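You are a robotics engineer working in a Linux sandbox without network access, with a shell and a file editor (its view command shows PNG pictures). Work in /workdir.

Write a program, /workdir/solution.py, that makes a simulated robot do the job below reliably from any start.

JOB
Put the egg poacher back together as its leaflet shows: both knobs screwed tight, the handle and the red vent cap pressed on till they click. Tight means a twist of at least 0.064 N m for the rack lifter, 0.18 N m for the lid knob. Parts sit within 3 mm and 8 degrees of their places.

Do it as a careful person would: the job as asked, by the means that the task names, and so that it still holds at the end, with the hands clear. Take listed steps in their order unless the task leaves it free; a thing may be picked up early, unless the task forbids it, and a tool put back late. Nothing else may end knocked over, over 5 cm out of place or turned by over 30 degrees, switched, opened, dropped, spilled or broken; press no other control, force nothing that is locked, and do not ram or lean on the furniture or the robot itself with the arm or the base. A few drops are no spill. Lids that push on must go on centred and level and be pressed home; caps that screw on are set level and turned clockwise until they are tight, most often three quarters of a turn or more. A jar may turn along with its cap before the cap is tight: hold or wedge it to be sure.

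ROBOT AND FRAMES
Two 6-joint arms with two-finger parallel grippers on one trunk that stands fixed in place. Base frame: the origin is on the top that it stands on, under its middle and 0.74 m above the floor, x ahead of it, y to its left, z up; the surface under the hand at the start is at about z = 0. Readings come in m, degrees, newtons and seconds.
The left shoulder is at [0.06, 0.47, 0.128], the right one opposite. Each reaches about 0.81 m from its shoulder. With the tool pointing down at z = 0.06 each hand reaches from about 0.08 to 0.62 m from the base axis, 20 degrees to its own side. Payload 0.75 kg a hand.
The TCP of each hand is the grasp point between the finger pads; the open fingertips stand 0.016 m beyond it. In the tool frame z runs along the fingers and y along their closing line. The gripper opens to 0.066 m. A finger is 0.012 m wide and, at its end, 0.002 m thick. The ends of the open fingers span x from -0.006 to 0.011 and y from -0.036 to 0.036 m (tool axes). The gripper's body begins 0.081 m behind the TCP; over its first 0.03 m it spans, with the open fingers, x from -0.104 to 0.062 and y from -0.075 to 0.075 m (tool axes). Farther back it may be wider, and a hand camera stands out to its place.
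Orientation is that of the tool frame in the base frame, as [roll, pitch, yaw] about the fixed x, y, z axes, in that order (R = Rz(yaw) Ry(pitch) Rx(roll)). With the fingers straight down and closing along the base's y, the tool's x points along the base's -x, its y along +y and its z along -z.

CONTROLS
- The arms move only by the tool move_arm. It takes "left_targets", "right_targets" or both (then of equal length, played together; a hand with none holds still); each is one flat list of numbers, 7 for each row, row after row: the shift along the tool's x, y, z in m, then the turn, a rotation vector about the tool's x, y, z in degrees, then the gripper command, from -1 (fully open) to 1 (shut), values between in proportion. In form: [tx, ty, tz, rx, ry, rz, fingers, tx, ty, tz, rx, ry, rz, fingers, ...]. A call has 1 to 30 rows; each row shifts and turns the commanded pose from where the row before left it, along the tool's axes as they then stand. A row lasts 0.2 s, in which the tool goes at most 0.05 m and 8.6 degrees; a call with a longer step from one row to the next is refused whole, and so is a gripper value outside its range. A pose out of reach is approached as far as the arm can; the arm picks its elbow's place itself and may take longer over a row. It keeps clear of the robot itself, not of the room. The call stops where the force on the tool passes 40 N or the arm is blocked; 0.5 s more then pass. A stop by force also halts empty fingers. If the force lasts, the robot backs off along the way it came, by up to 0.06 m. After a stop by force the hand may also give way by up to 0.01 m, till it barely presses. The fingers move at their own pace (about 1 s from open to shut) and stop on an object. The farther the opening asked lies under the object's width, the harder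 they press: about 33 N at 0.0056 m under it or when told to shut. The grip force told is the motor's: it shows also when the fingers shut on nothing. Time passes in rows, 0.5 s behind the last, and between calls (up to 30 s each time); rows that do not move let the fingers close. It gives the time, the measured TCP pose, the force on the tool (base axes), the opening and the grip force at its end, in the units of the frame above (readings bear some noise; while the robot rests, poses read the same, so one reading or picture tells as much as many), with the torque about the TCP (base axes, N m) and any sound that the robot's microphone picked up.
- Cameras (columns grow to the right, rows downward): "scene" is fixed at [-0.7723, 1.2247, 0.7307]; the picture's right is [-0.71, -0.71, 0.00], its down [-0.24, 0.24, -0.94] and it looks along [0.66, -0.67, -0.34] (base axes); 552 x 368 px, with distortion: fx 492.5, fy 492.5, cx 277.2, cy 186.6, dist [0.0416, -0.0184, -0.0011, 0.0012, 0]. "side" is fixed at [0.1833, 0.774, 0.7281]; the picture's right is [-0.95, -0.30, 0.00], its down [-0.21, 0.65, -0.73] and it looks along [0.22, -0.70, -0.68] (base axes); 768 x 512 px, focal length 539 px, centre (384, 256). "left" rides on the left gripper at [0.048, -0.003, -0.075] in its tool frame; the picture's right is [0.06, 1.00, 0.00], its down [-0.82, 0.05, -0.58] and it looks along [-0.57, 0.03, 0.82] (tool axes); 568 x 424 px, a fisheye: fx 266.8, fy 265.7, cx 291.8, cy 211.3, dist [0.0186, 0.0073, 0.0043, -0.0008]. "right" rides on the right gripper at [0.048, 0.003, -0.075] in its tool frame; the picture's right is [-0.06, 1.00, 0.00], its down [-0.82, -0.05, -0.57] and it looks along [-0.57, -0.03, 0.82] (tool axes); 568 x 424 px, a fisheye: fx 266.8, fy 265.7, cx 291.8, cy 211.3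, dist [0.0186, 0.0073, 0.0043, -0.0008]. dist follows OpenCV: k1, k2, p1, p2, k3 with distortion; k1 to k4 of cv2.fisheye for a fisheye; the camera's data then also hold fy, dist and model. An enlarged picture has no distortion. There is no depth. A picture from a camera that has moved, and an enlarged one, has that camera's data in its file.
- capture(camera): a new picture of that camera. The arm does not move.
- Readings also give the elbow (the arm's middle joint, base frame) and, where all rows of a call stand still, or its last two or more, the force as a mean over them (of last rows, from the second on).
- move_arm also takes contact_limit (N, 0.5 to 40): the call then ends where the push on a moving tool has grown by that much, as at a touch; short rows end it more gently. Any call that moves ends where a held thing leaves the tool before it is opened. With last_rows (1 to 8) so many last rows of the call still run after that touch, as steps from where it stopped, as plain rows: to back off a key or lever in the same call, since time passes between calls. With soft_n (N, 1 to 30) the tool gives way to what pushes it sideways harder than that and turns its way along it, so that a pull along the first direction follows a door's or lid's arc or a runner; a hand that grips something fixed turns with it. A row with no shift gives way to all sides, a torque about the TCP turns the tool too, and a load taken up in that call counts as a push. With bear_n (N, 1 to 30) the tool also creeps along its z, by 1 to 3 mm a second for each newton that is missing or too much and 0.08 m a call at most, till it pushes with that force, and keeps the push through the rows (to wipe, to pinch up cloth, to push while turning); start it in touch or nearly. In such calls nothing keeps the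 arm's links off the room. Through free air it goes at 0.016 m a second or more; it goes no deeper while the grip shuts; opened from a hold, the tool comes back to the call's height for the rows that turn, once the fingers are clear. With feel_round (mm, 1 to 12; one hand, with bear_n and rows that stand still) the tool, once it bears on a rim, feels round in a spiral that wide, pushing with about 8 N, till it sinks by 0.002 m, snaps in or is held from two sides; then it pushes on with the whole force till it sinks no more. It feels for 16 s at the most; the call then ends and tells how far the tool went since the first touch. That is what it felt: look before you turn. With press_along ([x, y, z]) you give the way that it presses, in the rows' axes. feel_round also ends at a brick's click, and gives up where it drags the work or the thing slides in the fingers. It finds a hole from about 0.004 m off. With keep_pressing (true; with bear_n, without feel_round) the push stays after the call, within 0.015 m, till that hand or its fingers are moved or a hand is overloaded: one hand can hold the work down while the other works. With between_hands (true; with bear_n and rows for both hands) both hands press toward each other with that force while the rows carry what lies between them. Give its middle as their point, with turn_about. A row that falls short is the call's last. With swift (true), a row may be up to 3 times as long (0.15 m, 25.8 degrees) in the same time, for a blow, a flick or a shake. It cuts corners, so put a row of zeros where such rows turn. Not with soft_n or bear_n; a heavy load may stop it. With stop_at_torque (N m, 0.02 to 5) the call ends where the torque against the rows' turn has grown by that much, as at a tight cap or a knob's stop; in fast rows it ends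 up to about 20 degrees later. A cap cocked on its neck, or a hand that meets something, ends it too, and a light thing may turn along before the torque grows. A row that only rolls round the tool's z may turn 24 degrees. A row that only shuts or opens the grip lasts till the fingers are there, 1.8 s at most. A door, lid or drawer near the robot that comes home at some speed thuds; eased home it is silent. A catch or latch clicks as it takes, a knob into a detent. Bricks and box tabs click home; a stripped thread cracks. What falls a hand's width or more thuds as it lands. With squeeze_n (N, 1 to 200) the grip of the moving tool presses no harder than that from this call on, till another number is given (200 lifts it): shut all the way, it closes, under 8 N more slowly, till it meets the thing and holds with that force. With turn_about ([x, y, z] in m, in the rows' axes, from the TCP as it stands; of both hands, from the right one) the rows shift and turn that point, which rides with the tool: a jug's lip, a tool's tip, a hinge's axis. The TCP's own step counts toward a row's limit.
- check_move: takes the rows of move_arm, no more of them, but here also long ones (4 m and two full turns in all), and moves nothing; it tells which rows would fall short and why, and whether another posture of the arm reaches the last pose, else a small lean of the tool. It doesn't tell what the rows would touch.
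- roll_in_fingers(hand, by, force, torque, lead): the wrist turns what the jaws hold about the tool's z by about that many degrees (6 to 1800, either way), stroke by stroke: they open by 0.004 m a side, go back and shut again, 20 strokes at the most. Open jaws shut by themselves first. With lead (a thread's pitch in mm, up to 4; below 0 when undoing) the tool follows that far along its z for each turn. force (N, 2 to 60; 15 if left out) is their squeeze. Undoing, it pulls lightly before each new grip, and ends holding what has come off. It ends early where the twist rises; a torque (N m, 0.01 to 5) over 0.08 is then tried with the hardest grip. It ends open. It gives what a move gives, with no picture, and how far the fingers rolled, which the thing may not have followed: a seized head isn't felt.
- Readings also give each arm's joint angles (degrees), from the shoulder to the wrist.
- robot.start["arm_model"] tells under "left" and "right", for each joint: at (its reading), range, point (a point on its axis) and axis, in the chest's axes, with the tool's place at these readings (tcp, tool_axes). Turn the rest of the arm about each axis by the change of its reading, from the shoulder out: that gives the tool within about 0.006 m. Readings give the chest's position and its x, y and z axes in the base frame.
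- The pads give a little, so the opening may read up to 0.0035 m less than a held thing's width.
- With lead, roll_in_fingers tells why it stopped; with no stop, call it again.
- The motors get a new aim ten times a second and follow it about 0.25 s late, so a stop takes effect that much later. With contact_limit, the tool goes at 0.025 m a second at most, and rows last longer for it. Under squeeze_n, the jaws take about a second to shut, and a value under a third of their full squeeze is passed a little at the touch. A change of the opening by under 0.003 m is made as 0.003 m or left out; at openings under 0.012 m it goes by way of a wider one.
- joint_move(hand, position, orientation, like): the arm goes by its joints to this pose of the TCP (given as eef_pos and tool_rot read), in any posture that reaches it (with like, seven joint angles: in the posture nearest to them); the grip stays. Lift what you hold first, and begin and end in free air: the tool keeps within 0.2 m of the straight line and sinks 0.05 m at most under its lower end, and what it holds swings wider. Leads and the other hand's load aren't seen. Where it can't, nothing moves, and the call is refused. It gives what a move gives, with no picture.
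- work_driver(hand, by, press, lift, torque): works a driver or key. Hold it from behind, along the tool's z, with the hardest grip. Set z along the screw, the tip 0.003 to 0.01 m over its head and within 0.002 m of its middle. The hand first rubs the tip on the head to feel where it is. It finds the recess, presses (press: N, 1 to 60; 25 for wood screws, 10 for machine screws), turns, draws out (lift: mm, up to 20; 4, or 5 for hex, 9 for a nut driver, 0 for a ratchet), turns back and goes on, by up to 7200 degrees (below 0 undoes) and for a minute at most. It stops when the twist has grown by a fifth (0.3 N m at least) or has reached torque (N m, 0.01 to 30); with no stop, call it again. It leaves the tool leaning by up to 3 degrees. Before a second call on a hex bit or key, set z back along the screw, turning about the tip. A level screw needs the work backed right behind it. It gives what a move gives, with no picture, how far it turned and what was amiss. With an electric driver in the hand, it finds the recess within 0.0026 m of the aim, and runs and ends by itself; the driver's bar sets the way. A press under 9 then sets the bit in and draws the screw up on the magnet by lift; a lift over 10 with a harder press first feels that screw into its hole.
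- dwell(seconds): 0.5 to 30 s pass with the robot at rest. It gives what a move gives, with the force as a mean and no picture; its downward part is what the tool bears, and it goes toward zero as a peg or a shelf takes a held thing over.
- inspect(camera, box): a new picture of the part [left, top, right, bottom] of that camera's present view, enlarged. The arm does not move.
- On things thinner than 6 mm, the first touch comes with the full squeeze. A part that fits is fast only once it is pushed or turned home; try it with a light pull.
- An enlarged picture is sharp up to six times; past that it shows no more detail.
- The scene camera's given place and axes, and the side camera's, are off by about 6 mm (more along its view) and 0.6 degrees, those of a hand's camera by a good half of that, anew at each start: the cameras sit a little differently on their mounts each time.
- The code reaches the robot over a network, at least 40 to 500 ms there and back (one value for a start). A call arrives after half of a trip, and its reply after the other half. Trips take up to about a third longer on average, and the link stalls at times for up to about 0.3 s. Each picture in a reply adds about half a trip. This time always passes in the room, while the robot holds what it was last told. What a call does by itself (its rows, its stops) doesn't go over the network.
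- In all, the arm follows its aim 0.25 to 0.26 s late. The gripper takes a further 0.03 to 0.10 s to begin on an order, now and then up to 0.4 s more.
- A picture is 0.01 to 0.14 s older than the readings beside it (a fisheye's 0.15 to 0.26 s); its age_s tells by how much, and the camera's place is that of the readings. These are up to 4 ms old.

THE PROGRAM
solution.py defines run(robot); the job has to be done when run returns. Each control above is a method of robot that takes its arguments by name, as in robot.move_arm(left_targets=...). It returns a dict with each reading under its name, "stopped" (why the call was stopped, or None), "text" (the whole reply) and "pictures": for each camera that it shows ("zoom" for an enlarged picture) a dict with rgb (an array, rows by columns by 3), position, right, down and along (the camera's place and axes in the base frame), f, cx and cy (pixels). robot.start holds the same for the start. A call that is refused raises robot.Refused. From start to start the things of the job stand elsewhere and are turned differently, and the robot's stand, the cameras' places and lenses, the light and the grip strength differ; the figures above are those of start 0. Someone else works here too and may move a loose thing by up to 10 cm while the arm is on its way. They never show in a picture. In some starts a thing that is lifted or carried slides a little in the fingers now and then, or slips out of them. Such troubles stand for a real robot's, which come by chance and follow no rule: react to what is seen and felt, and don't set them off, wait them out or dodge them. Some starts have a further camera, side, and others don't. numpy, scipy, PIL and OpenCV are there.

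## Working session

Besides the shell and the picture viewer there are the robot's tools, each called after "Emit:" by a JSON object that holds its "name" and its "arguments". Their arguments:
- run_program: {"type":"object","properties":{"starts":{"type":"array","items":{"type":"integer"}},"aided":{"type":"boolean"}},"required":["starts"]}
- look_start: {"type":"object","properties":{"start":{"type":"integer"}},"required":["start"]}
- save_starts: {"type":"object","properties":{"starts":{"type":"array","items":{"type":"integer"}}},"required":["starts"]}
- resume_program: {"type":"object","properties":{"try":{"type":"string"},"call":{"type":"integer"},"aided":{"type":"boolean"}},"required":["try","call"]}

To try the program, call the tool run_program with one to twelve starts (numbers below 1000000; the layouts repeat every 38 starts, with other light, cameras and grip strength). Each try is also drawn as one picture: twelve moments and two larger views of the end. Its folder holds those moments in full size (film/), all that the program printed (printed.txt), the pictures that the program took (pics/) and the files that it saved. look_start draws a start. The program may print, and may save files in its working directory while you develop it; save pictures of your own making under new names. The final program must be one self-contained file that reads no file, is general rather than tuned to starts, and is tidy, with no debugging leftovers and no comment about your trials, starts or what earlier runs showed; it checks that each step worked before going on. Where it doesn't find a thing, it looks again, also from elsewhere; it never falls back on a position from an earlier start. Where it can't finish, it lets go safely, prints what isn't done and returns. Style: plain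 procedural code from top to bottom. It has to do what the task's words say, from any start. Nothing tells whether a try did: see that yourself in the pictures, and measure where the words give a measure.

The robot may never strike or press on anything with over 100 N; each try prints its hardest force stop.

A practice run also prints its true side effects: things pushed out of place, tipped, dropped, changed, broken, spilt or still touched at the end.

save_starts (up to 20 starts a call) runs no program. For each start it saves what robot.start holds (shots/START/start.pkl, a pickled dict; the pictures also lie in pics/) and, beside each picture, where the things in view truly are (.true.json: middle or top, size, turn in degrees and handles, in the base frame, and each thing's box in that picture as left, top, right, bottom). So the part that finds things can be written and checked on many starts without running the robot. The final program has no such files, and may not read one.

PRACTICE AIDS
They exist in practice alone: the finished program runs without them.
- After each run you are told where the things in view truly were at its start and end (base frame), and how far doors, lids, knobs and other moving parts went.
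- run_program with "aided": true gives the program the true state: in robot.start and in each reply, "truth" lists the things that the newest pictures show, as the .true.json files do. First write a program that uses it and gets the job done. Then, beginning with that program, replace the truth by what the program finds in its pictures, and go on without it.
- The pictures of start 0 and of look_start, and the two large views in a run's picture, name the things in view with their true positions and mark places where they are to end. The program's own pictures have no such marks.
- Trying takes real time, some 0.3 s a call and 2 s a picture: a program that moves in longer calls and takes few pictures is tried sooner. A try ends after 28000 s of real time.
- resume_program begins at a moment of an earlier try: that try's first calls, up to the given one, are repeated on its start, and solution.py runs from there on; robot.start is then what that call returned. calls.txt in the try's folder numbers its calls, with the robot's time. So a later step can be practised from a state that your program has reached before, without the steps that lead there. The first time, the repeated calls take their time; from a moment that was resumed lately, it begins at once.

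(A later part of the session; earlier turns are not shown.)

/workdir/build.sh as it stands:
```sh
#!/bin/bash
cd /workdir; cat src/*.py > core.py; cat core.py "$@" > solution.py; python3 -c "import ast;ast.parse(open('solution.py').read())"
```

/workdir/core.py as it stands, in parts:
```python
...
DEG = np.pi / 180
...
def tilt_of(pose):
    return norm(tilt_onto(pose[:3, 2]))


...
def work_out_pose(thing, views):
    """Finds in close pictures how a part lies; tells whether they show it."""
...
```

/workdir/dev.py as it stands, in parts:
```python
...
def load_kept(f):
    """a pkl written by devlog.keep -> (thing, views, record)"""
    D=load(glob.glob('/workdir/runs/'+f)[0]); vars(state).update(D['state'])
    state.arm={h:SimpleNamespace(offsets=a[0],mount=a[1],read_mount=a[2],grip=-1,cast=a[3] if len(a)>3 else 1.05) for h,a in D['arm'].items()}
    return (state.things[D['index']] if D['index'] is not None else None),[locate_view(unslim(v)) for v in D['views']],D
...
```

```bash
cd /workdir; for s in 14 9 1 5; do echo "=== $s"; sed -n '/STEP 2/,$p' runs/081_start$s/log.txt | grep -E "LAID|SIDE|ROLL|TROUBLE|exam pan|pop|thud|stopped" | cut -c1-170; done
cat > tmp/hall.py <<'EOF'
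from dev import *
fs=sorted(glob.glob('/workdir/runs/0[4-6]*/*_exam_handle.pkl'))[int(sys.argv[1])::2]
for f in fs:
    c=f[len('/workdir/runs/'):]
    try: th,V,D=load_kept(c)
    except Exception as e: continue
    if th.base is not None: continue
    g=core.find_yaw; out={}
    def fy(*a): r=g(*a); out['k']=r[0]; return r
    core.find_yaw=fy
    ok=work_out_pose(th,V); core.find_yaw=g
    print(c,ok,round(out.get('k',-1),2),round(tilt_of(th.pose)/DEG,1),flush=True)
EOF
./build.sh; (./py tmp/hall.py 0 > tmp/hall0.txt &); ./py tmp/hall.py 1 > tmp/hall1.txt; sleep 20; cat tmp/hall[01].txt | sort -k3 -n | awk '$2=="True"' | head -12; cat tmp/hall[01].txt | awk '{print $2}' | sort | uniq -c
```

```text
=== 14
[181] #13 exam pan True 0.84 key 0.67 [ 0.7 -1.2 -0.1] -> [396.3  16.1  12.6] tilt[-0.  -0.2] yaw-89.7 true[  9 -17  -1] t0
[262] #21 exam pan True 0.83 key 0.52 [ 0.8 -3.7  0.6] -> [373.  -22.7  12.8] tilt[-0.1 -0.2] yaw-91.1 true[  8 -16  -1] t0
[309] LAID [([157, -186, 12], 90)]
[321] ON SIDE? True
[361] SET ON SIDE [([242, -280, 24], 90)]
[371] ROLL True [ 237.8 -281.4   15.4] tilt[ 0.1 -0.1] yaw44.8 [([242, -280, 24], 90)]
[417] #37 exam pan True 0.83 key 0.54 [-0.  -0.1 -0.2] -> [373.  -22.8  12.5] tilt[-0.1 -0.2] yaw-91.1 true[  8 -16  -1] t0
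[417] ROLLED [215.7  20.1 176.4] tilt[-0.3 -0.1] yaw-14.9v F[-6.4, -20.5, -7.9] T[0.37, -0.07, 0.05] w0.0659  [([438, -345, 21], 180)]
[527] TROUBLE the handle did not click [ 362.8 -138.9  108.4] tilt[ 1.4 -0.2] yaw89.3v F[-0.8, 0.3, -7.6] T[0.09, -0.19, 0.0] w0.0118 
[547] #48 exam pan True 0.82 key 0.59 [ 5.5 -4.5  1.3] -> [379.1 -27.   12.7] tilt[-0.1 -0.2] yaw-96.2 true[  7 -16  -1] t0
[556] ROLL False [ 364.3 -204.4   41.9] tilt[ 5.5 -0.3] yaw-93.4 [([369, -206, 52], 174)]
[612] #54 exam pan True 0.83 key 0.55 [-0.4 -1.   0.2] -> [378.6 -28.   12.9] tilt[-0.1 -0.2] yaw-97.2 true[  6 -16  -1] t0
[612] ROLLED [221.3  16.5 176.7] tilt[0.2 0. ] yaw-14.9v F[-6.2, -15.8, -5.3] T[0.14, -0.17, -0.04] w0.0659  [([247, -341, 21], 0)]
   call 578 {'bear_n': 10, 'feel_round': 3} | the right tool went since the first touch: [-0.0031, -0.0059, -0.0109] / stopped in row 2 (right hand): it sank and bears ag
[748] #68 exam pan True 0.82 key 0.64 [-0.8 -2.6  1.2] -> [378.1 -29.4  12.7] tilt[-0.1 -0.2] yaw-96.7 true[  6 -17  -1] t0
=== 9
[194] #13 exam pan True 0.97 key 0.89 [-0.5 -0.   0.2] -> [406.7 -35.1  14.2] tilt[-0.  -0.1] yaw-90.1 true[ -2 -16  -2] t0
[279] #21 exam pan True 0.97 key 0.89 [-5.7 -0.2 -0.1] -> [397.  -40.8  14.1] tilt[-0.  -0.1] yaw-87.5 true[ -1 -15  -2] t0
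[328] LAID [([157, -238, 12], 90)]
[342] ON SIDE? True
[380] SET ON SIDE [([263, -269, 24], 90)]
[390] ROLL True [ 264.2 -266.6   18.2] tilt[ 0.2 -0.2] yaw45.4 [([263, -269, 24], 90)]
[438] #37 exam pan True 0.97 key 0.9 [-0.  -0.1 -0. ] -> [397.  -41.   14.1] tilt[-0.  -0.1] yaw-87.5 true[ -1 -15  -2] t0
[438] ROLLED [ 475.3 -179.5  176.3] tilt[0.4 0.3] yaw119.7v F[-15.9, -10.7, -6.1] T[0.19, -0.08, -0.03] w0.0659  [([282, -211, 21], 180)]
[527] TROUBLE the handle did not click [ 403.3 -153.9  110.9] tilt[ 0.  -0.3] yaw92.8v F[2.7, 2.6, -4.3] T[-0.05, 0.19, 0.02] w0.0118 
[548] #48 exam pan True 0.95 key 0.67 [-1.4 -0.1  0.3] -> [395.7 -40.9  14.1] tilt[-0.  -0.1] yaw-85.2 true[ -1 -15  -2] t0
[560] ROLL False [ 409.  -216.9   44.2] tilt[6.9 0.7] yaw-84.4 [([408, -219, 51], 173)]
[622] #54 exam pan True 0.97 key 0.85 [-0.2 -0.4 -0. ] -> [395.4 -41.2  14.1] tilt[-0.  -0.1] yaw-86.3 true[  0 -16  -2] t0
[622] ROLLED [ 478.  -180.7  179.3] tilt[ 0.3 -0. ] yaw120.2v F[-9.3, -6.5, -1.1] T[0.14, -0.14, -0.04] w0.0659  [([274, -406, 21], 0)]
[776] #68 exam pan True 0.96 key 0.78 [2.7 2.7 0.1] -> [398.1 -38.4  14. ] tilt[-0.  -0.1] yaw-86.0 true[ -1 -16  -2] t0
=== 1
[171] #13 exam pan True 0.96 key 0.76 [ 0.7 -0.5  0.8] -> [405.2  19.1  12.6] tilt[ 0.1 -0. ] yaw-89.2 true[  0 -20  -1] t0
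[207] #16 exam pan True 0.94 key 0.64 [-4.9  1.2  0.7] -> [370.1 -21.2  13. ] tilt[ 0.1 -0. ] yaw-86.7 true[  0 -20  -1] t0
[316] LAID [([157, -185, 12], 90)]
[328] ON SIDE? True
[358] SET ON SIDE [([247, -282, 24], 90)]
[367] ROLL True [ 252.7 -280.6   15.6] tilt[-0. -0.] yaw45.1 [([247, -282, 24], 90)]
[407] #37 exam pan True 0.93 key 0.63 [ 0.  -0.  -0.2] -> [370.1 -21.2  12.8] tilt[ 0.1 -0. ] yaw-86.7 true[  0 -20  -1] t0
[407] ROLLED [218.3  20.2 177.2] tilt[-0.1 -0.1] yaw-15.4v F[-6.2, -18.0, -7.1] T[0.27, -0.07, 0.03] w0.0661  [([252, -243, 21], 180)]
[488] TROUBLE the handle did not click [ 376.1 -135.   105.4] tilt[-0.3  0.1] yaw93.7v F[2.3, 0.7, -6.2] T[0.13, -0.25, 0.04] w0.0118 
[507] #48 exam pan True 0.95 key 0.64 [-0.9  0.6  0.5] -> [368.8 -20.8  12.6] tilt[ 0.1 -0.1] yaw-84.8 true[  0 -19  -1] t0
[516] ROLL False [ 384.9 -197.5   42.3] tilt[7.3 0.7] yaw-84.5 [([380, -202, 51], 173)]
[570] #54 exam pan True 0.93 key 0.65 [ 0.2 -0.5  0.2] -> [369.  -21.2  12.8] tilt[ 0.1 -0. ] yaw-85.9 true[  0 -19  -1] t0
[570] ROLLED [213.   23.6 178.5] tilt[ 0.2 -0.4] yaw-15.1v F[-3.9, -11.0, -2.6] T[0.03, -0.11, 0.0] w0.0661  [([256, -332, 21], 0)]
[640] #63 exam pan True 0.91 key 0.84 [0.1 0.1 1. ] -> [368.8 -21.   13. ] tilt[ 0.1 -0. ] yaw-85.4 true[  0 -19  -1] t0
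=== 5
[188] #13 exam pan True 0.97 key 0.81 [-0.2 -0.4 -0. ] -> [408.2  20.4  13.9] tilt[0.1 0.1] yaw-89.5 true[ -2 -20  -2] t0
[230] #16 exam pan True 0.97 key 0.69 [ 0.1 -3.6  1.1] -> [378.  -26.1  14.1] tilt[0.  0.1] yaw-91.1 true[ -4 -21  -2] t0
[283] LAID [([155, -189, 12], 90)]
[295] ON SIDE? True
[335] SET ON SIDE [([276, -343, 24], 90)]
[344] ROLL True [ 284.  -340.1   16.5] tilt[-0.   0.1] yaw-150.6 [([276, -343, 24], 90)]
[392] #32 exam pan True 0.96 key 0.71 [-0.1  0.   0.1] -> [377.9 -26.1  14.2] tilt[0.  0.1] yaw-91.1 true[ -4 -20  -2] t0
[392] ROLLED [226.9  14.8 174.7] tilt[-0.2 -0.2] yaw-15.1v F[-5.8, -17.7, -5.7] T[0.32, -0.02, 0.03] w0.066  [([251, -231, 21], 180)]
[486] TROUBLE the handle did not click [ 376.8 -136.9  107.7] tilt[0.9 0.4] yaw89.0v F[2.3, 3.3, -4.9] T[-0.02, -0.02, -0.05] w0.0126 
[507] #43 exam pan True 0.96 key 0.58 [-0.8  0.6  0.7] -> [377.  -25.3  14.4] tilt[0.  0.2] yaw-88.8 true[ -3 -20  -2] t0
[519] ROLL False [ 379.8 -202.6   45. ] tilt[6.7 0.3] yaw-87.4 [([375, -208, 52], 173)]
[579] #49 exam pan True 0.95 key 0.71 [ 0.7  2.4 -0.5] -> [377.8 -22.9  14. ] tilt[0.1 0.1] yaw-90.2 true[ -4 -20  -2] t0
[579] ROLLED [221.5  17.9 181.1] tilt[ 0.4 -0.6] yaw-15.1v F[0.5, 1.7, 3.5] T[-0.29, 0.04, 0.01] w0.066  [([270, -339, 21], 0)]
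[658] #58 exam pan True 0.96 key 0.75 [-0.4 -0.2  0.1] -> [377.3 -22.8  14. ] tilt[0.  0.1] yaw-90.2 true[ -3 -20  -2] t0
062_start90/035_exam_handle.pkl True 0.78 0.0
060_start75/018_exam_handle.pkl True 0.89 0.3
061_start82/026_exam_handle.pkl True 0.89 0.1
060_start75/023_exam_handle.pkl True 0.9 0.1
062_start88/018_exam_handle.pkl True 0.9 0.0
060_start71/023_exam_handle.pkl True 0.91 0.1
061_start81/018_exam_handle.pkl True 0.91 0.1
041_start17/042_exam_handle.pkl True 0.92 0.1
041_start20/048_exam_handle.pkl True 0.92 18.0
060_start74/023_exam_handle.pkl True 0.92 0.0
061_start85/023_exam_handle.pkl True 0.92 0.1
041_start25/050_exam_handle.pkl True 0.93 0.1
      1 False
     84 True
```

```bash
cd /workdir && grep False tmp/hall[01].txt; ./build.sh && awk 'length>120' solution.py; python3 -m pyflakes solution.py 2>/dev/null; cp solution.py tmp/sol_final_f.py; diff tmp/sol_final_e.py solution.py
```

```text
tmp/hall0.txt:060_start69/029_exam_handle.pkl False -1 0.1
433,434c433,437
<     """A part; its base is the part that it has been fitted to."""
<     return SimpleNamespace(kind=kind, pose=pose, base=None)
---
>     """A part; its base is the part that it has been fitted to.
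> 
>     The handle is on its side if its top shows no slot, and inverted if it does not click.
>     """
>     return SimpleNamespace(kind=kind, pose=pose, base=None, on_side=False, inverted=False)
1155a1159
>     centre = shift(apply(pose, middle))
1157c1161
<         _, upright_share, upright = trial(shift(apply(pose, middle)) @ spin(yaw_of(pose)) @ shift(-middle), 0.1 * DEG)
---
>         _, upright_share, upright = trial(centre @ spin(yaw_of(pose)) @ shift(-middle), 0.1 * DEG)
1159a1164,1167
>     if kind == "handle":
>         # Its outline hardly shows a roll about its length, so it is taken to have none.
>         unrolled = spin(bearing(pose[:3, 0])) @ turn(0, -np.arcsin(pose[2, 0]), 0)
>         pose = trial(centre @ unrolled @ shift(-middle), 0.1 * DEG)[2]
1177a1186
>         thing.on_side = kind == "handle" and share < 0.45
1198a1208,1209
> HANDLE_END = shift(-0.06, 0, 0.011)
> HANDLE_EDGE = shift(0, 0.007, 0.0088) @ turn(-np.pi / 2, 0, 0)
1205a1217,1218
>     "handle's end": grasps([spin(yaw) @ HANDLE_END for yaw in (0, np.pi)], 6, 24, (0,), (37,)),
>     "handle's edge": grasps([spin(yaw) @ HANDLE_EDGE for yaw in (0, np.pi)], 4, 17.6, (0, 180), (0,)),
1288,1289c1301,1302
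< def all_ways(kind):
<     return [SimpleNamespace(cost=grasp.cost, hand=hand, grasp=grasp) for grasp in GRASPS[kind] for hand in HANDS]
---
> def all_ways(hold):
>     return [SimpleNamespace(cost=grasp.cost, hand=hand, grasp=grasp) for grasp in GRASPS[hold] for hand in HANDS]
1298c1311
< def ways_to_pick(thing):
---
> def ways_to_pick(thing, hold=None):
1303c1316
<     for way in all_ways(thing.kind):
---
>     for way in all_ways(hold or thing.kind):
1376a1390,1423
> def tipping():
>     """Where the tool, holding the handle by its edge, lets it go so that it tips onto its face."""
>     return [shift(0, 0, 3 * MM) @ spin(-np.pi / 2) @ lying("handle", 43 * DEG, np.pi / 2)
>             @ GRASPS["handle's edge"][0].pose]
> 
> 
> def turning():
>     """The tool's way when it lays the handle down end over end.
> 
>     The far end stays on the ground, and the handle swivels between the fingers.
>     """
>     poses = []
>     for share in np.linspace(0, 1, 15):
>         angle = 105 + 72 * share
>         grasp, = grasps([HANDLE_END], 6, 24, (0,), (angle - 68 + 45 * share ** 2,))
>         poses.append(shift(-0.07 * (1 + np.cos(angle * DEG)), 0, 0) @ lying("handle", angle * DEG) @ grasp.pose)
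>     return poses
> 
> 
> def room_for(hand, thing, poses):
>     """The best free spot, with its turn, at which the hand can go through these poses."""
>     heights, points = height_map([thing], 6 * MM), hand_points(0.04)
> 
>     def cost(place):
>         clear = all(is_clear(apply(place @ pose, points), heights) for pose in poses[::2])
>         return max(strain(hand, place @ pose) for pose in poses[::2]) if clear else np.inf
> 
>     places = [shift(spot) @ spin(yaw) for spot in free_spots(thing, True, None)[:120:4] for yaw in ANY_YAW]
>     best = min(places, key=cost, default=None)
>     if best is None or cost(best) == np.inf:
>         raise Trouble(f"there is no room to turn the {thing.kind} over")
>     return best
> 
> 
1543a1591,1593
>     if thing.kind == "handle" and norm(place_of(thing.pose) - place_of(resting(thing, FITS["handle"].seat))) < 0.02:
>         # Drooping on the pan's tongue, it would bind there.
>         move(hand, thing.pose @ shift(-0.06) @ turn(0, -4 * DEG, 0) @ shift(0.06) @ inverse(centred), tries=1)
1586a1637,1661
> def roll_over(thing):
>     """Tips the handle flat if it lies on its side, else turns it upside down."""
>     hold, poses = ("handle's edge", tipping()) if thing.on_side else ("handle's end", turning())
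>     if thing.on_side:
>         thing.pose = fallen(thing, thing.pose) @ shift(0, 0.0088, 0.0118) @ turn(np.pi / 2, 0, 0)
>     ways = ways_to_pick(thing, hold)
>     if not ways:
>         make_way(thing, all_ways(hold))
>         return
>     hand = ways[0].hand
>     place = room_for(hand, thing, poses)
>     pick(thing, ways[0])
>     travel(hand, shift(0, 0, 0.02) @ place @ poses[0])
>     sink_to(hand, place @ poses[0])
>     thing.inverted = False
>     send(hand, [inverse(here) @ there for here, there in zip(poses, poses[1:])])
>     sink_to(hand, place @ poses[-1], short=3 * MM)
>     relax(hand)
>     state.load, thing.pose = None, place
>     set_fingers(hand, state.grasp.width + 0.014)
>     nudge(hand, -0.025 * heading(bearing(tool(hand)[:3, 2])), rows=5)
>     rise(hand, 0.04)
>     examine(the("pan"), hand)
> 
> 
1721a1797,1798
>         # The handle looks the same either way up, but clicks only one way up.
>         thing.inverted = thing.kind == "handle"
1764a1842,1844
>     if thing.on_side or thing.inverted:
>         roll_over(thing)
>         return False
```

Emit:
{"name": "run_program", "arguments": {"starts": [206,207,208,209,210,211,212,213,214,215,216,217]}}

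```text
start 206: the program ran to its end; ended at 1801 s after 1150 calls; force stops 0; side effects: none; picture: runs/082_start206/film.png
truly, at the start (base frame, m): poacher pan middle [0.405, -0.001, 0.041], turned -90.0 degrees; poacher rack middle [0.275, -0.25, 0.022], turned -90.0 degrees; poaching cup middle [0.213, 0.396, 0.034], turned -60.0 degrees; poaching cup middle [0.235, 0.213, 0.034], turned -125.0 degrees; poaching cup middle [0.235, 0.111, 0.034], turned -65.0 degrees; poaching cup middle [0.119, 0.045, 0.022], turned 78.0 degrees; poacher lid middle [0.41, 0.25, 0.032], turned -90.0 degrees; finger guard middle [0.098, -0.048, 0.004], turned -154.0 degrees; rack lifter middle [0.411, -0.319, 0.024], turned -49.0 degrees; lid knob middle [0.427, -0.251, 0.027], turned -156.0 degrees; vent cap middle [0.294, 0.435, 0.02], turned -64.0 degrees; poacher handle middle [0.48, -0.26, 0.021], turned -90.0 degrees; poacher board middle [0.35, 0.015, 0.006], turned -90.0 degrees; egg poacher leaflet middle [0.644, 0.235, 0.133], turned -90.0 degrees; grease filter leaflet middle [0.644, -0.205, 0.133], turned -90.0 degrees
truly, at the end (base frame, m): poacher pan middle [0.377, -0.039, 0.041], turned -91.0 degrees; poacher rack middle [0.377, -0.021, 0.05], turned -92.0 degrees; poaching cup middle [0.342, 0.016, 0.047], turned 43.0 degrees; poaching cup middle [0.412, 0.014, 0.047], turned -46.0 degrees; poaching cup middle [0.339, -0.057, 0.047], turned 133.0 degrees; poaching cup middle [0.412, -0.059, 0.047], turned -138.0 degrees; poacher lid middle [0.378, -0.021, 0.084], turned -90.0 degrees; finger guard middle [0.377, -0.021, 0.09], turned 128.0 degrees; rack lifter middle [0.377, -0.021, 0.061], turned -5.0 degrees; lid knob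 middle [0.378, -0.021, 0.108], turned -142.0 degrees; vent cap middle [0.424, -0.021, 0.096], turned -46.0 degrees; poacher handle middle [0.374, -0.202, 0.057], turned -91.0 degrees; egg poacher leaflet middle [0.644, 0.235, 0.133], turned -90.0 degrees; grease filter leaflet middle [0.644, -0.205, 0.133], turned -90.0 degrees; poacher board middle [0.35, 0.015, 0.006], turned -90.0 degrees
fitting the rack: the rack is no longer where it was
fitting the cup: the cup slipped out of the fingers
The egg poacher is put together.

start 207: the program ran to its end; ended at 1522 s after 1099 calls; force stops 0; side effects: none; picture: runs/082_start207/film.png
truly, at the start (base frame, m): poacher pan middle [0.405, -0.001, 0.041], turned -90.0 degrees; poacher rack middle [0.275, -0.25, 0.022], turned -90.0 degrees; poaching cup middle [0.178, 0.331, 0.034], turned -101.0 degrees; poaching cup middle [0.235, 0.213, 0.034], turned -125.0 degrees; poaching cup middle [0.235, 0.111, 0.034], turned -65.0 degrees; poaching cup middle [0.129, 0.14, 0.022], turned -101.0 degrees; poacher lid middle [0.41, 0.25, 0.032], turned -90.0 degrees; finger guard middle [0.094, 0.044, 0.004], turned -108.0 degrees; rack lifter middle [0.418, -0.197, 0.024], turned 96.0 degrees; lid knob middle [0.49, -0.13, 0.027], turned -90.0 degrees; vent cap middle [0.345, 0.449, 0.02], turned 38.0 degrees; poacher handle middle [0.479, -0.237, 0.021], turned -77.0 degrees; poacher board middle [0.35, 0.015, 0.006], turned -90.0 degrees; egg poacher leaflet middle [0.644, 0.235, 0.133], turned -90.0 degrees; grease filter leaflet middle [0.644, -0.205, 0.133], turned -90.0 degrees
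truly, at the end (base frame, m): poacher pan middle [0.37, -0.038, 0.041], turned -93.0 degrees; poacher rack middle [0.371, -0.021, 0.05], turned -91.0 degrees; poaching cup middle [0.337, 0.017, 0.047], turned 43.0 degrees; poaching cup middle [0.407, 0.015, 0.047], turned -47.0 degrees; poaching cup middle [0.408, -0.058, 0.047], turned -139.0 degrees; poaching cup middle [0.335, -0.057, 0.047], turned 132.0 degrees; poacher lid middle [0.37, -0.022, 0.084], turned -92.0 degrees; finger guard middle [0.369, -0.022, 0.09], turned -36.0 degrees; rack lifter middle [0.371, -0.021, 0.061], turned 123.0 degrees; lid knob middle [0.37, -0.022, 0.108], turned -110.0 degrees; vent cap middle [0.416, -0.023, 0.096], turned 7.0 degrees; poacher handle middle [0.362, -0.201, 0.057], turned -93.0 degrees; grease filter leaflet middle [0.644, -0.205, 0.133], turned -90.0 degrees; egg poacher leaflet middle [0.644, 0.235, 0.133], turned -90.0 degrees
fitting the cup: the cup is no longer where it was
The egg poacher is put together.

start 208: the program ran to its end; ended at 1293 s after 987 calls; force stops 0; side effects: none; picture: runs/082_start208/film.png
truly, at the start (base frame, m): poacher pan middle [0.405, -0.001, 0.041], turned -90.0 degrees; poacher rack middle [0.303, -0.265, 0.022], turned -89.0 degrees; poaching cup middle [0.158, 0.341, 0.028], turned 102.0 degrees; poaching cup middle [0.235, 0.213, 0.034], turned -125.0 degrees; poaching cup middle [0.113, 0.037, 0.022], turned 177.0 degrees; poaching cup middle [0.235, 0.009, 0.034], turned -100.0 degrees; poacher lid middle [0.41, 0.25, 0.032], turned -90.0 degrees; finger guard middle [0.205, -0.08, 0.016], turned -90.0 degrees; rack lifter middle [0.277, -0.133, 0.024], turned 132.0 degrees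; lid knob middle [0.461, -0.169, 0.027], turned 47.0 degrees; vent cap middle [0.272, 0.414, 0.02], turned -153.0 degrees; poacher handle middle [0.467, -0.297, 0.021], turned -61.0 degrees; poacher board middle [0.35, 0.015, 0.006], turned -90.0 degrees; grease filter leaflet middle [0.644, -0.205, 0.133], turned -90.0 degrees; egg poacher leaflet middle [0.644, 0.235, 0.133], turned -90.0 degrees
truly, at the end (base frame, m): poacher pan middle [0.375, -0.031, 0.041], turned -91.0 degrees; poacher rack middle [0.376, -0.014, 0.05], turned -92.0 degrees; poaching cup middle [0.341, 0.024, 0.047], turned 45.0 degrees; poaching cup middle [0.412, 0.02, 0.047], turned -46.0 degrees; poaching cup middle [0.338, -0.049, 0.047], turned 134.0 degrees; poaching cup middle [0.413, -0.051, 0.047], turned -138.0 degrees; poacher lid middle [0.376, -0.015, 0.084], turned -88.0 degrees; finger guard middle [0.376, -0.015, 0.09], turned -84.0 degrees; rack lifter middle [0.376, -0.014, 0.061], turned 134.0 degrees; lid knob middle [0.376, -0.015, 0.108], turned 54.0 degrees; vent cap middle [0.422, -0.013, 0.096], turned -109.0 degrees; poacher handle middle [0.373, -0.194, 0.057], turned -91.0 degrees; egg poacher leaflet middle [0.644, 0.235, 0.133], turned -90.0 degrees; grease filter leaflet middle [0.644, -0.205, 0.133], turned -90.0 degrees; poacher board middle [0.35, 0.015, 0.006], turned -90.0 degrees
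fitting the rack: the rack is no longer where it was
fitting the rack: the rack slipped out of the fingers
The egg poacher is put together.

start 209: the program ran to its end; ended at 1539 s after 1073 calls; force stops 0; side effects: none; picture: runs/082_start209/film.png
truly, at the start (base frame, m): poacher pan middle [0.409, -0.012, 0.041], turned -90.0 degrees; poacher rack middle [0.279, -0.261, 0.022], turned -90.0 degrees; poaching cup middle [0.179, 0.308, 0.034], turned -155.0 degrees; poaching cup middle [0.239, 0.202, 0.034], turned -125.0 degrees; poaching cup middle [0.239, 0.1, 0.034], turned -65.0 degrees; poaching cup middle [0.239, -0.002, 0.034], turned -100.0 degrees; poacher lid middle [0.414, 0.239, 0.032], turned -90.0 degrees; finger guard middle [0.103, 0.093, 0.004], turned -160.0 degrees; rack lifter middle [0.242, -0.123, 0.024], turned -78.0 degrees; lid knob middle [0.426, -0.241, 0.027], turned 96.0 degrees; vent cap middle [0.312, 0.439, 0.02], turned 46.0 degrees; poacher handle middle [0.484, -0.271, 0.021], turned -90.0 degrees; poacher board middle [0.354, 0.004, 0.006], turned -90.0 degrees; egg poacher leaflet middle [0.644, 0.235, 0.133], turned -90.0 degrees; grease filter leaflet middle [0.644, -0.205, 0.133], turned -90.0 degrees
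truly, at the end (base frame, m): poacher pan middle [0.385, -0.045, 0.041], turned -90.0 degrees; poacher rack middle [0.386, -0.027, 0.05], turned -90.0 degrees; poaching cup middle [0.351, 0.009, 0.047], turned 46.0 degrees; poaching cup middle [0.422, 0.009, 0.047], turned -44.0 degrees; poaching cup middle [0.349, -0.062, 0.047], turned 133.0 degrees; poaching cup middle [0.423, -0.064, 0.047], turned -139.0 degrees; poacher lid middle [0.385, -0.028, 0.084], turned -91.0 degrees; finger guard middle [0.384, -0.029, 0.09], turned 139.0 degrees; rack lifter middle [0.386, -0.027, 0.061], turned -95.0 degrees; lid knob middle [0.385, -0.028, 0.108], turned 96.0 degrees; vent cap middle [0.431, -0.029, 0.096], turned -73.0 degrees; poacher handle middle [0.383, -0.208, 0.057], turned -91.0 degrees; egg poacher leaflet middle [0.644, 0.235, 0.133], turned -90.0 degrees; grease filter leaflet middle [0.644, -0.205, 0.133], turned -90.0 degrees
The egg poacher is put together.

start 210: the program ran to its end; ended at 1938 s after 1354 calls; force stops 0; side effects: none; picture: runs/082_start210/film.png
truly, at the start (base frame, m): poacher pan middle [0.405, -0.001, 0.041], turned -90.0 degrees; poacher rack middle [0.275, -0.25, 0.022], turned -90.0 degrees; poaching cup middle [0.203, 0.381, 0.034], turned -23.0 degrees; poaching cup middle [0.211, 0.246, 0.034], turned 130.0 degrees; poaching cup middle [0.235, 0.111, 0.034], turned -65.0 degrees; poaching cup middle [0.235, 0.009, 0.034], turned -100.0 degrees; poacher lid middle [0.41, 0.25, 0.032], turned -90.0 degrees; finger guard middle [0.104, 0.046, 0.004], turned -8.0 degrees; rack lifter middle [0.454, -0.27, 0.024], turned -106.0 degrees; lid knob middle [0.42, -0.165, 0.027], turned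 -67.0 degrees; vent cap middle [0.401, 0.386, 0.02], turned -55.0 degrees; poacher handle middle [0.406, -0.296, 0.021], turned -96.0 degrees; poacher board middle [0.35, 0.015, 0.006], turned -90.0 degrees; grease filter leaflet middle [0.644, -0.205, 0.133], turned -90.0 degrees; egg poacher leaflet middle [0.644, 0.235, 0.133], turned -90.0 degrees
truly, at the end (base frame, m): poacher pan middle [0.372, -0.052, 0.041], turned -93.0 degrees; poacher rack middle [0.375, -0.035, 0.05], turned -91.0 degrees; poaching cup middle [0.339, 0.002, 0.047], turned 44.0 degrees; poaching cup middle [0.41, -0.001, 0.047], turned -47.0 degrees; poaching cup middle [0.337, -0.071, 0.047], turned 137.0 degrees; poaching cup middle [0.411, -0.072, 0.047], turned -137.0 degrees; poacher lid middle [0.374, -0.036, 0.084], turned -95.0 degrees; finger guard middle [0.374, -0.036, 0.09], turned -72.0 degrees; rack lifter middle [0.375, -0.035, 0.061], turned -60.0 degrees; lid knob middle [0.374, -0.036, 0.108], turned -90.0 degrees; vent cap middle [0.42, -0.04, 0.096], turned -88.0 degrees; poacher handle middle [0.364, -0.214, 0.057], turned -93.0 degrees; egg poacher leaflet middle [0.644, 0.235, 0.133], turned -90.0 degrees; grease filter leaflet middle [0.644, -0.205, 0.133], turned -90.0 degrees; poacher board middle [0.35, 0.015, 0.006], turned -90.0 degrees
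fitting the handle: the handle slipped out of the fingers
fitting the cup: the cup slipped out of the fingers
fitting the cup: the cup slipped out of the fingers
fitting the cup: the cup is no longer where it was
fitting the lifter: the fingers did not get round the lifter
The egg poacher is put together.

start 211: the program ran to its end; ended at 1627 s after 1383 calls; force stops 0; side effects: none; picture: runs/082_start211/film.png
truly, at the start (base frame, m): poacher pan middle [0.405, -0.001, 0.041], turned -90.0 degrees; poacher rack middle [0.291, -0.322, 0.022], turned -179.0 degrees; poaching cup middle [0.209, 0.364, 0.034], turned 24.0 degrees; poaching cup middle [0.256, 0.268, 0.034], turned 9.0 degrees; poaching cup middle [0.235, 0.111, 0.034], turned -65.0 degrees; poaching cup middle [0.235, 0.009, 0.034], turned -100.0 degrees; poacher lid middle [0.414, 0.357, 0.032], turned 179.0 degrees; finger guard middle [0.075, 0.067, 0.004], turned 153.0 degrees; rack lifter middle [0.414, -0.302, 0.024], turned 76.0 degrees; lid knob middle [0.49, -0.13, 0.027], turned -90.0 degrees; vent cap middle [0.284, 0.409, 0.02], turned -176.0 degrees; poacher handle middle [0.48, -0.26, 0.021], turned -90.0 degrees; poacher board middle [0.35, 0.015, 0.006], turned -90.0 degrees; egg poacher leaflet middle [0.644, 0.235, 0.133], turned -90.0 degrees; grease filter leaflet middle [0.644, -0.205, 0.133], turned -90.0 degrees
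truly, at the end (base frame, m): poacher pan middle [0.375, -0.039, 0.041], turned -91.0 degrees; poacher rack middle [0.376, -0.025, 0.05], turned 180.0 degrees; poaching cup middle [0.34, 0.011, 0.047], turned 44.0 degrees; poaching cup middle [0.411, 0.01, 0.047], turned -44.0 degrees; poaching cup middle [0.339, -0.061, 0.047], turned 135.0 degrees; poaching cup middle [0.411, -0.061, 0.047], turned -136.0 degrees; poacher lid middle [0.377, -0.022, 0.084], turned -90.0 degrees; finger guard middle [0.376, -0.023, 0.09], turned -151.0 degrees; rack lifter middle [0.376, -0.025, 0.061], turned 105.0 degrees; lid knob middle [0.377, -0.022, 0.108], turned -105.0 degrees; vent cap middle [0.423, -0.022, 0.096], turned 65.0 degrees; poacher handle middle [0.371, -0.202, 0.057], turned -92.0 degrees; egg poacher leaflet middle [0.644, 0.235, 0.133], turned -90.0 degrees; grease filter leaflet middle [0.644, -0.205, 0.133], turned -90.0 degrees; poacher board middle [0.35, 0.015, 0.006], turned -90.0 degrees
fitting the rack: the rack is no longer where it was
The egg poacher is put together.

start 212: the program ran to its end; ended at 1391 s after 1026 calls; force stops 0; side effects: none; picture: runs/082_start212/film.png
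truly, at the start (base frame, m): poacher pan middle [0.405, -0.001, 0.041], turned -90.0 degrees; poacher rack middle [0.277, -0.311, 0.022], turned 83.0 degrees; poaching cup middle [0.244, 0.443, 0.034], turned 83.0 degrees; poaching cup middle [0.156, 0.276, 0.028], turned -15.0 degrees; poaching cup middle [0.235, 0.111, 0.034], turned -65.0 degrees; poaching cup middle [0.235, 0.009, 0.034], turned -100.0 degrees; poacher lid middle [0.41, 0.25, 0.032], turned -90.0 degrees; finger guard middle [0.111, -0.018, 0.004], turned -106.0 degrees; rack lifter middle [0.437, -0.301, 0.024], turned 101.0 degrees; lid knob middle [0.49, -0.13, 0.027], turned -90.0 degrees; vent cap middle [0.369, 0.385, 0.02], turned 41.0 degrees; poacher handle middle [0.48, -0.261, 0.021], turned -90.0 degrees; poacher board middle [0.35, 0.015, 0.006], turned -90.0 degrees; grease filter leaflet middle [0.644, -0.205, 0.133], turned -90.0 degrees; egg poacher leaflet middle [0.644, 0.235, 0.133], turned -90.0 degrees
truly, at the end (base frame, m): poacher pan middle [0.379, -0.026, 0.041], turned -92.0 degrees; poacher rack middle [0.38, -0.008, 0.05], turned 179.0 degrees; poaching cup middle [0.344, 0.029, 0.047], turned 43.0 degrees; poaching cup middle [0.417, 0.027, 0.047], turned -46.0 degrees; poaching cup middle [0.343, -0.044, 0.047], turned 134.0 degrees; poaching cup middle [0.416, -0.046, 0.047], turned -137.0 degrees; poacher lid middle [0.38, -0.01, 0.084], turned -93.0 degrees; finger guard middle [0.379, -0.009, 0.09], turned 164.0 degrees; rack lifter middle [0.38, -0.008, 0.061], turned 130.0 degrees; lid knob middle [0.38, -0.01, 0.108], turned -109.0 degrees; vent cap middle [0.426, -0.012, 0.096], turned -7.0 degrees; poacher handle middle [0.374, -0.189, 0.057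], turned -92.0 degrees; egg poacher leaflet middle [0.644, 0.235, 0.133], turned -90.0 degrees; grease filter leaflet middle [0.644, -0.205, 0.133], turned -90.0 degrees
The egg poacher is put together.

start 213: the program ran to its end; ended at 1363 s after 1027 calls; force stops 0; side effects: none; picture: runs/082_start213/film.png
truly, at the start (base frame, m): poacher pan middle [0.405, -0.001, 0.041], turned -90.0 degrees; poacher rack middle [0.288, -0.314, 0.022], turned -65.0 degrees; poaching cup middle [0.188, 0.355, 0.034], turned -40.0 degrees; poaching cup middle [0.161, 0.225, 0.029], turned 37.0 degrees; poaching cup middle [0.235, 0.111, 0.034], turned -65.0 degrees; poaching cup middle [0.235, 0.009, 0.034], turned -100.0 degrees; poacher lid middle [0.41, 0.25, 0.032], turned -90.0 degrees; finger guard middle [0.131, -0.069, 0.004], turned -154.0 degrees; rack lifter middle [0.281, -0.143, 0.024], turned 161.0 degrees; lid knob middle [0.49, -0.13, 0.027], turned -90.0 degrees; vent cap middle [0.319, 0.41, 0.02], turned 159.0 degrees; poacher handle middle [0.48, -0.261, 0.021], turned -90.0 degrees; poacher board middle [0.35, 0.015, 0.006], turned -90.0 degrees; egg poacher leaflet middle [0.644, 0.235, 0.133], turned -90.0 degrees; grease filter leaflet middle [0.644, -0.205, 0.133], turned -90.0 degrees
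truly, at the end (base frame, m): poacher pan middle [0.39, -0.034, 0.041], turned -95.0 degrees; poacher rack middle [0.393, -0.018, 0.05], turned -9.0 degrees; poaching cup middle [0.363, 0.022, 0.047], turned 35.0 degrees; poaching cup middle [0.433, 0.012, 0.047], turned -54.0 degrees; poaching cup middle [0.35, -0.049, 0.047], turned 129.0 degrees; poaching cup middle [0.423, -0.059, 0.047], turned -143.0 degrees; poacher lid middle [0.392, -0.016, 0.084], turned -94.0 degrees; finger guard middle [0.392, -0.017, 0.09], turned -171.0 degrees; rack lifter middle [0.393, -0.018, 0.061], turned 151.0 degrees; lid knob middle [0.392, -0.016, 0.108], turned -145.0 degrees; vent cap middle [0.438, -0.02, 0.096], turned 65.0 degrees; poacher handle middle [0.376, -0.196, 0.057], turned -95.0 degrees; grease filter leaflet middle [0.644, -0.205, 0.133], turned -90.0 degrees; egg poacher leaflet middle [0.644, 0.235, 0.133], turned -90.0 degrees
fitting the cup: the cup is no longer where it was
The egg poacher is put together.

start 214: the program ran to its end; ended at 1437 s after 1004 calls; force stops 0; side effects: none; picture: runs/082_start214/film.png
truly, at the start (base frame, m): poacher pan middle [0.405, -0.051, 0.041], turned -90.0 degrees; poacher rack middle [0.304, -0.374, 0.022], turned -133.0 degrees; poaching cup middle [0.207, 0.302, 0.034], turned 103.0 degrees; poaching cup middle [0.287, 0.424, 0.028], turned -152.0 degrees; poaching cup middle [0.235, 0.061, 0.034], turned -65.0 degrees; poaching cup middle [0.235, -0.041, 0.034], turned -100.0 degrees; poacher lid middle [0.41, 0.2, 0.032], turned -90.0 degrees; finger guard middle [0.108, -0.087, 0.004], turned 114.0 degrees; rack lifter middle [0.265, -0.16, 0.024], turned -90.0 degrees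; lid knob middle [0.49, -0.18, 0.027], turned -90.0 degrees; vent cap middle [0.38, 0.346, 0.02], turned -25.0 degrees; poacher handle middle [0.48, -0.311, 0.021], turned -90.0 degrees; poacher board middle [0.35, -0.035, 0.006], turned -90.0 degrees; egg poacher leaflet middle [0.644, 0.185, 0.133], turned -90.0 degrees; grease filter leaflet middle [0.644, -0.255, 0.133], turned -90.0 degrees
truly, at the end (base frame, m): poacher pan middle [0.389, -0.058, 0.041], turned -86.0 degrees; poacher rack middle [0.388, -0.04, 0.05], turned -85.0 degrees; poaching cup middle [0.42, -0.002, 0.047], turned -39.0 degrees; poaching cup middle [0.349, -0.008, 0.047], turned 53.0 degrees; poaching cup middle [0.354, -0.08, 0.047], turned 141.0 degrees; poaching cup middle [0.427, -0.074, 0.047], turned -129.0 degrees; poacher lid middle [0.386, -0.041, 0.084], turned -86.0 degrees; finger guard middle [0.386, -0.042, 0.09], turned 71.0 degrees; rack lifter middle [0.388, -0.04, 0.061], turned -100.0 degrees; lid knob middle [0.386, -0.041, 0.108], turned -68.0 degrees; vent cap middle [0.432, -0.038, 0.096], turned -76.0 degrees; poacher handle middle [0.399, -0.221, 0.057], turned -86.0 degrees; grease filter leaflet middle [0.644, -0.255, 0.133], turned -90.0 degrees; egg poacher leaflet middle [0.644, 0.185, 0.133], turned -90.0 degrees; poacher board middle [0.35, -0.035, 0.006], turned -90.0 degrees
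The egg poacher is put together.

start 215: the program ran to its end; ended at 1484 s after 1052 calls; force stops 0; side effects: none; picture: runs/082_start215/film.png
truly, at the start (base frame, m): poacher pan middle [0.405, -0.051, 0.041], turned -90.0 degrees; poacher rack middle [0.275, -0.3, 0.022], turned -90.0 degrees; poaching cup middle [0.181, 0.305, 0.034], turned 123.0 degrees; poaching cup middle [0.235, 0.163, 0.034], turned -125.0 degrees; poaching cup middle [0.235, 0.061, 0.034], turned -65.0 degrees; poaching cup middle [0.123, 0.007, 0.022], turned -84.0 degrees; poacher lid middle [0.41, 0.2, 0.032], turned -90.0 degrees; finger guard middle [0.095, 0.115, 0.004], turned 101.0 degrees; rack lifter middle [0.205, -0.18, 0.024], turned 1.0 degrees; lid knob middle [0.413, -0.235, 0.027], turned 161.0 degrees; vent cap middle [0.359, 0.348, 0.02], turned -75.0 degrees; poacher handle middle [0.457, -0.392, 0.021], turned -143.0 degrees; poacher board middle [0.35, -0.035, 0.006], turned -90.0 degrees; egg poacher leaflet middle [0.644, 0.185, 0.133], turned -90.0 degrees; grease filter leaflet middle [0.644, -0.255, 0.133], turned -90.0 degrees
truly, at the end (base frame, m): poacher pan middle [0.402, -0.05, 0.041], turned -90.0 degrees; poacher rack middle [0.404, -0.034, 0.05], turned -91.0 degrees; poaching cup middle [0.37, 0.002, 0.047], turned 41.0 degrees; poaching cup middle [0.441, 0.001, 0.047], turned -45.0 degrees; poaching cup middle [0.367, -0.07, 0.047], turned 133.0 degrees; poaching cup middle [0.44, -0.071, 0.047], turned -136.0 degrees; poacher lid middle [0.403, -0.032, 0.084], turned -91.0 degrees; finger guard middle [0.403, -0.031, 0.09], turned 25.0 degrees; rack lifter middle [0.404, -0.034, 0.061], turned -17.0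 degrees; lid knob middle [0.403, -0.032, 0.108], turned 154.0 degrees; vent cap middle [0.449, -0.033, 0.096], turned -91.0 degrees; poacher handle middle [0.403, -0.213, 0.057], turned -90.0 degrees; grease filter leaflet middle [0.644, -0.255, 0.133], turned -90.0 degrees; egg poacher leaflet middle [0.644, 0.185, 0.133], turned -90.0 degrees; poacher board middle [0.35, -0.035, 0.006], turned -90.0 degrees
fitting the cup: the fingers did not get round the cup
The egg poacher is put together.

start 216: the program ran to its end; ended at 1607 s after 1128 calls; force stops 0; side effects: none; picture: runs/082_start216/film.png
truly, at the start (base frame, m): poacher pan middle [0.405, -0.001, 0.041], turned -90.0 degrees; poacher rack middle [0.326, -0.324, 0.022], turned -90.0 degrees; poaching cup middle [0.249, 0.375, 0.034], turned 121.0 degrees; poaching cup middle [0.235, 0.213, 0.034], turned -125.0 degrees; poaching cup middle [0.123, 0.074, 0.022], turned -176.0 degrees; poaching cup middle [0.235, 0.009, 0.034], turned -100.0 degrees; poacher lid middle [0.41, 0.25, 0.032], turned -90.0 degrees; finger guard middle [0.121, -0.069, 0.004], turned 64.0 degrees; rack lifter middle [0.163, -0.154, 0.012], turned 118.0 degrees; lid knob middle [0.5, -0.247, 0.027], turned 111.0 degrees; vent cap middle [0.279, 0.467, 0.008], turned 55.0 degrees; poacher handle middle [0.348, -0.169, 0.021], turned 6.0 degrees; poacher board middle [0.35, 0.015, 0.006], turned -90.0 degrees; grease filter leaflet middle [0.644, -0.205, 0.133], turned -90.0 degrees; egg poacher leaflet middle [0.644, 0.235, 0.133], turned -90.0 degrees
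truly, at the end (base frame, m): poacher pan middle [0.388, -0.05, 0.041], turned -87.0 degrees; poacher rack middle [0.387, -0.032, 0.05], turned -89.0 degrees; poaching cup middle [0.351, 0.003, 0.047], turned 47.0 degrees; poaching cup middle [0.421, 0.004, 0.047], turned -42.0 degrees; poaching cup middle [0.35, -0.069, 0.047], turned 136.0 degrees; poaching cup middle [0.422, -0.068, 0.047], turned -134.0 degrees; poacher lid middle [0.388, -0.032, 0.084], turned -89.0 degrees; finger guard middle [0.388, -0.032, 0.09], turned 35.0 degrees; rack lifter middle [0.387, -0.032, 0.061], turned 90.0 degrees; lid knob middle [0.388, -0.032, 0.108], turned 124.0 degrees; vent cap middle [0.434, -0.032, 0.096], turned 87.0 degrees; poacher handle middle [0.396, -0.212, 0.057], turned -87.0 degrees; egg poacher leaflet middle [0.644, 0.235, 0.133], turned -90.0 degrees; grease filter leaflet middle [0.644, -0.205, 0.133], turned -90.0 degrees; poacher board middle [0.35, 0.015, 0.006], turned -90.0 degrees
fitting the rack: the rack slipped out of the fingers
fitting the handle: the pan is no longer where it was
fitting the cup: the fingers did not close on the cup
The egg poacher is put together.

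start 217: the program ran to its end; ended at 1185 s after 967 calls; force stops 0; side effects: none; picture: runs/082_start217/film.png
truly, at the start (base frame, m): poacher pan middle [0.405, -0.001, 0.041], turned -90.0 degrees; poacher rack middle [0.275, -0.25, 0.022], turned -90.0 degrees; poaching cup middle [0.138, 0.323, 0.022], turned 127.0 degrees; poaching cup middle [0.235, 0.213, 0.034], turned -125.0 degrees; poaching cup middle [0.121, 0.102, 0.022], turned 36.0 degrees; poaching cup middle [0.235, 0.009, 0.034], turned -100.0 degrees; poacher lid middle [0.41, 0.25, 0.032], turned -90.0 degrees; finger guard middle [0.205, -0.08, 0.016], turned -90.0 degrees; rack lifter middle [0.265, -0.11, 0.024], turned -90.0 degrees; lid knob middle [0.486, -0.207, 0.027], turned -49.0 degrees; vent cap middle [0.439, 0.383, 0.02], turned 109.0 degrees; poacher handle middle [0.422, -0.23, 0.021], turned -98.0 degrees; poacher board middle [0.35, 0.015, 0.006], turned -90.0 degrees; grease filter leaflet middle [0.644, -0.205, 0.133], turned -90.0 degrees; egg poacher leaflet middle [0.644, 0.235, 0.133], turned -90.0 degrees
truly, at the end (base frame, m): poacher pan middle [0.382, -0.037, 0.041], turned -92.0 degrees; poacher rack middle [0.384, -0.02, 0.05], turned -96.0 degrees; poaching cup middle [0.351, 0.02, 0.047], turned 41.0 degrees; poaching cup middle [0.423, 0.013, 0.047], turned -52.0 degrees; poaching cup middle [0.344, -0.052, 0.047], turned 129.0 degrees; poaching cup middle [0.417, -0.06, 0.047], turned -143.0 degrees; poacher lid middle [0.384, -0.019, 0.084], turned -92.0 degrees; finger guard middle [0.384, -0.02, 0.09], turned -100.0 degrees; rack lifter middle [0.384, -0.02, 0.061], turned -71.0 degrees; lid knob middle [0.384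, -0.019, 0.108], turned -40.0 degrees; vent cap middle [0.43, -0.021, 0.096], turned 78.0 degrees; poacher handle middle [0.376, -0.2, 0.057], turned -92.0 degrees; egg poacher leaflet middle [0.644, 0.235, 0.133], turned -90.0 degrees; grease filter leaflet middle [0.644, -0.205, 0.133], turned -90.0 degrees; poacher board middle [0.35, 0.015, 0.006], turned -90.0 degrees
fitting the cup: the cup is no longer where it was
The egg poacher is put together.
```

```bash
cd /workdir && cmp solution.py tmp/sol_final_f.py && echo same && wc solution.py && python3 -m pyflakes solution.py; ls runs | tail -15; grep -n -i -E "open\(|pickle|truth|imwrite|savez|start [0-9]|trial|debug" solution.py | head -20
```

```text
same
 2160 12106 94058 solution.py
081_start14
081_start5
081_start9
082_start206
082_start207
082_start208
082_start209
082_start210
082_start211
082_start212
082_start213
082_start214
082_start215
082_start216
082_start217
858:    def trial(start):
865:    arm.mount = max(map(trial, box_solid(*[(0, -5, 5)] * 3)), key=first)[1]
1134:    def trial(pose, tilt=(3 if kind in STEEL else 10) * DEG):
1143:        return [trial(pose @ about @ turn(0, flip, 0) @ inverse(about)) for flip in flips]
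1146:        trials = [trial(levelled(thing.pose), 0.1 * DEG)]
1147:        if trials[0][1] < 0.8:
1148:            trials += [trial(shift(slide * heading(way)) @ levelled(thing.pose), 0.1 * DEG)
1150:        _, share, pose = max(trials, key=first)
1152:    trials = both_ways_up(thing.pose)
1153:    if max(trials, key=first)[1] < 0.8:
1154:        trials += map(trial, ways_to_lie(thing, views))
1156:            for _, _, pose in sorted(trials, key=first)[-count:]:
1157:                trials += both_ways_up(pose)
1158:    _, share, pose = max(trials, key=first)
1161:        _, upright_share, upright = trial(centre @ spin(yaw_of(pose)) @ shift(-middle), 0.1 * DEG)
1167:        pose = trial(centre @ unrolled @ shift(-middle), 0.1 * DEG)[2]
python3.13: No module named pyflakes
```

```bash
cd /workdir && for d in runs/082_start*; do echo "== $d"; cat $d/printed.txt | head -40; done | cut -c1-200 | head -220
```

```text
== runs/082_start206
fitting the rack: the rack is no longer where it was
fitting the cup: the cup slipped out of the fingers
The egg poacher is put together.
== runs/082_start207
fitting the cup: the cup is no longer where it was
The egg poacher is put together.
== runs/082_start208
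fitting the rack: the rack is no longer where it was
fitting the rack: the rack slipped out of the fingers
The egg poacher is put together.
== runs/082_start209
The egg poacher is put together.
== runs/082_start210
fitting the handle: the handle slipped out of the fingers
fitting the cup: the cup slipped out of the fingers
fitting the cup: the cup slipped out of the fingers
fitting the cup: the cup is no longer where it was
fitting the lifter: the fingers did not get round the lifter
The egg poacher is put together.
== runs/082_start211
fitting the rack: the rack is no longer where it was
The egg poacher is put together.
== runs/082_start212
The egg poacher is put together.
== runs/082_start213
fitting the cup: the cup is no longer where it was
The egg poacher is put together.
== runs/082_start214
The egg poacher is put together.
== runs/082_start215
fitting the cup: the fingers did not get round the cup
The egg poacher is put together.
== runs/082_start216
fitting the rack: the rack slipped out of the fingers
fitting the handle: the pan is no longer where it was
fitting the cup: the fingers did not close on the cup
The egg poacher is put together.
== runs/082_start217
fitting the cup: the cup is no longer where it was
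The egg poacher is put together.
```

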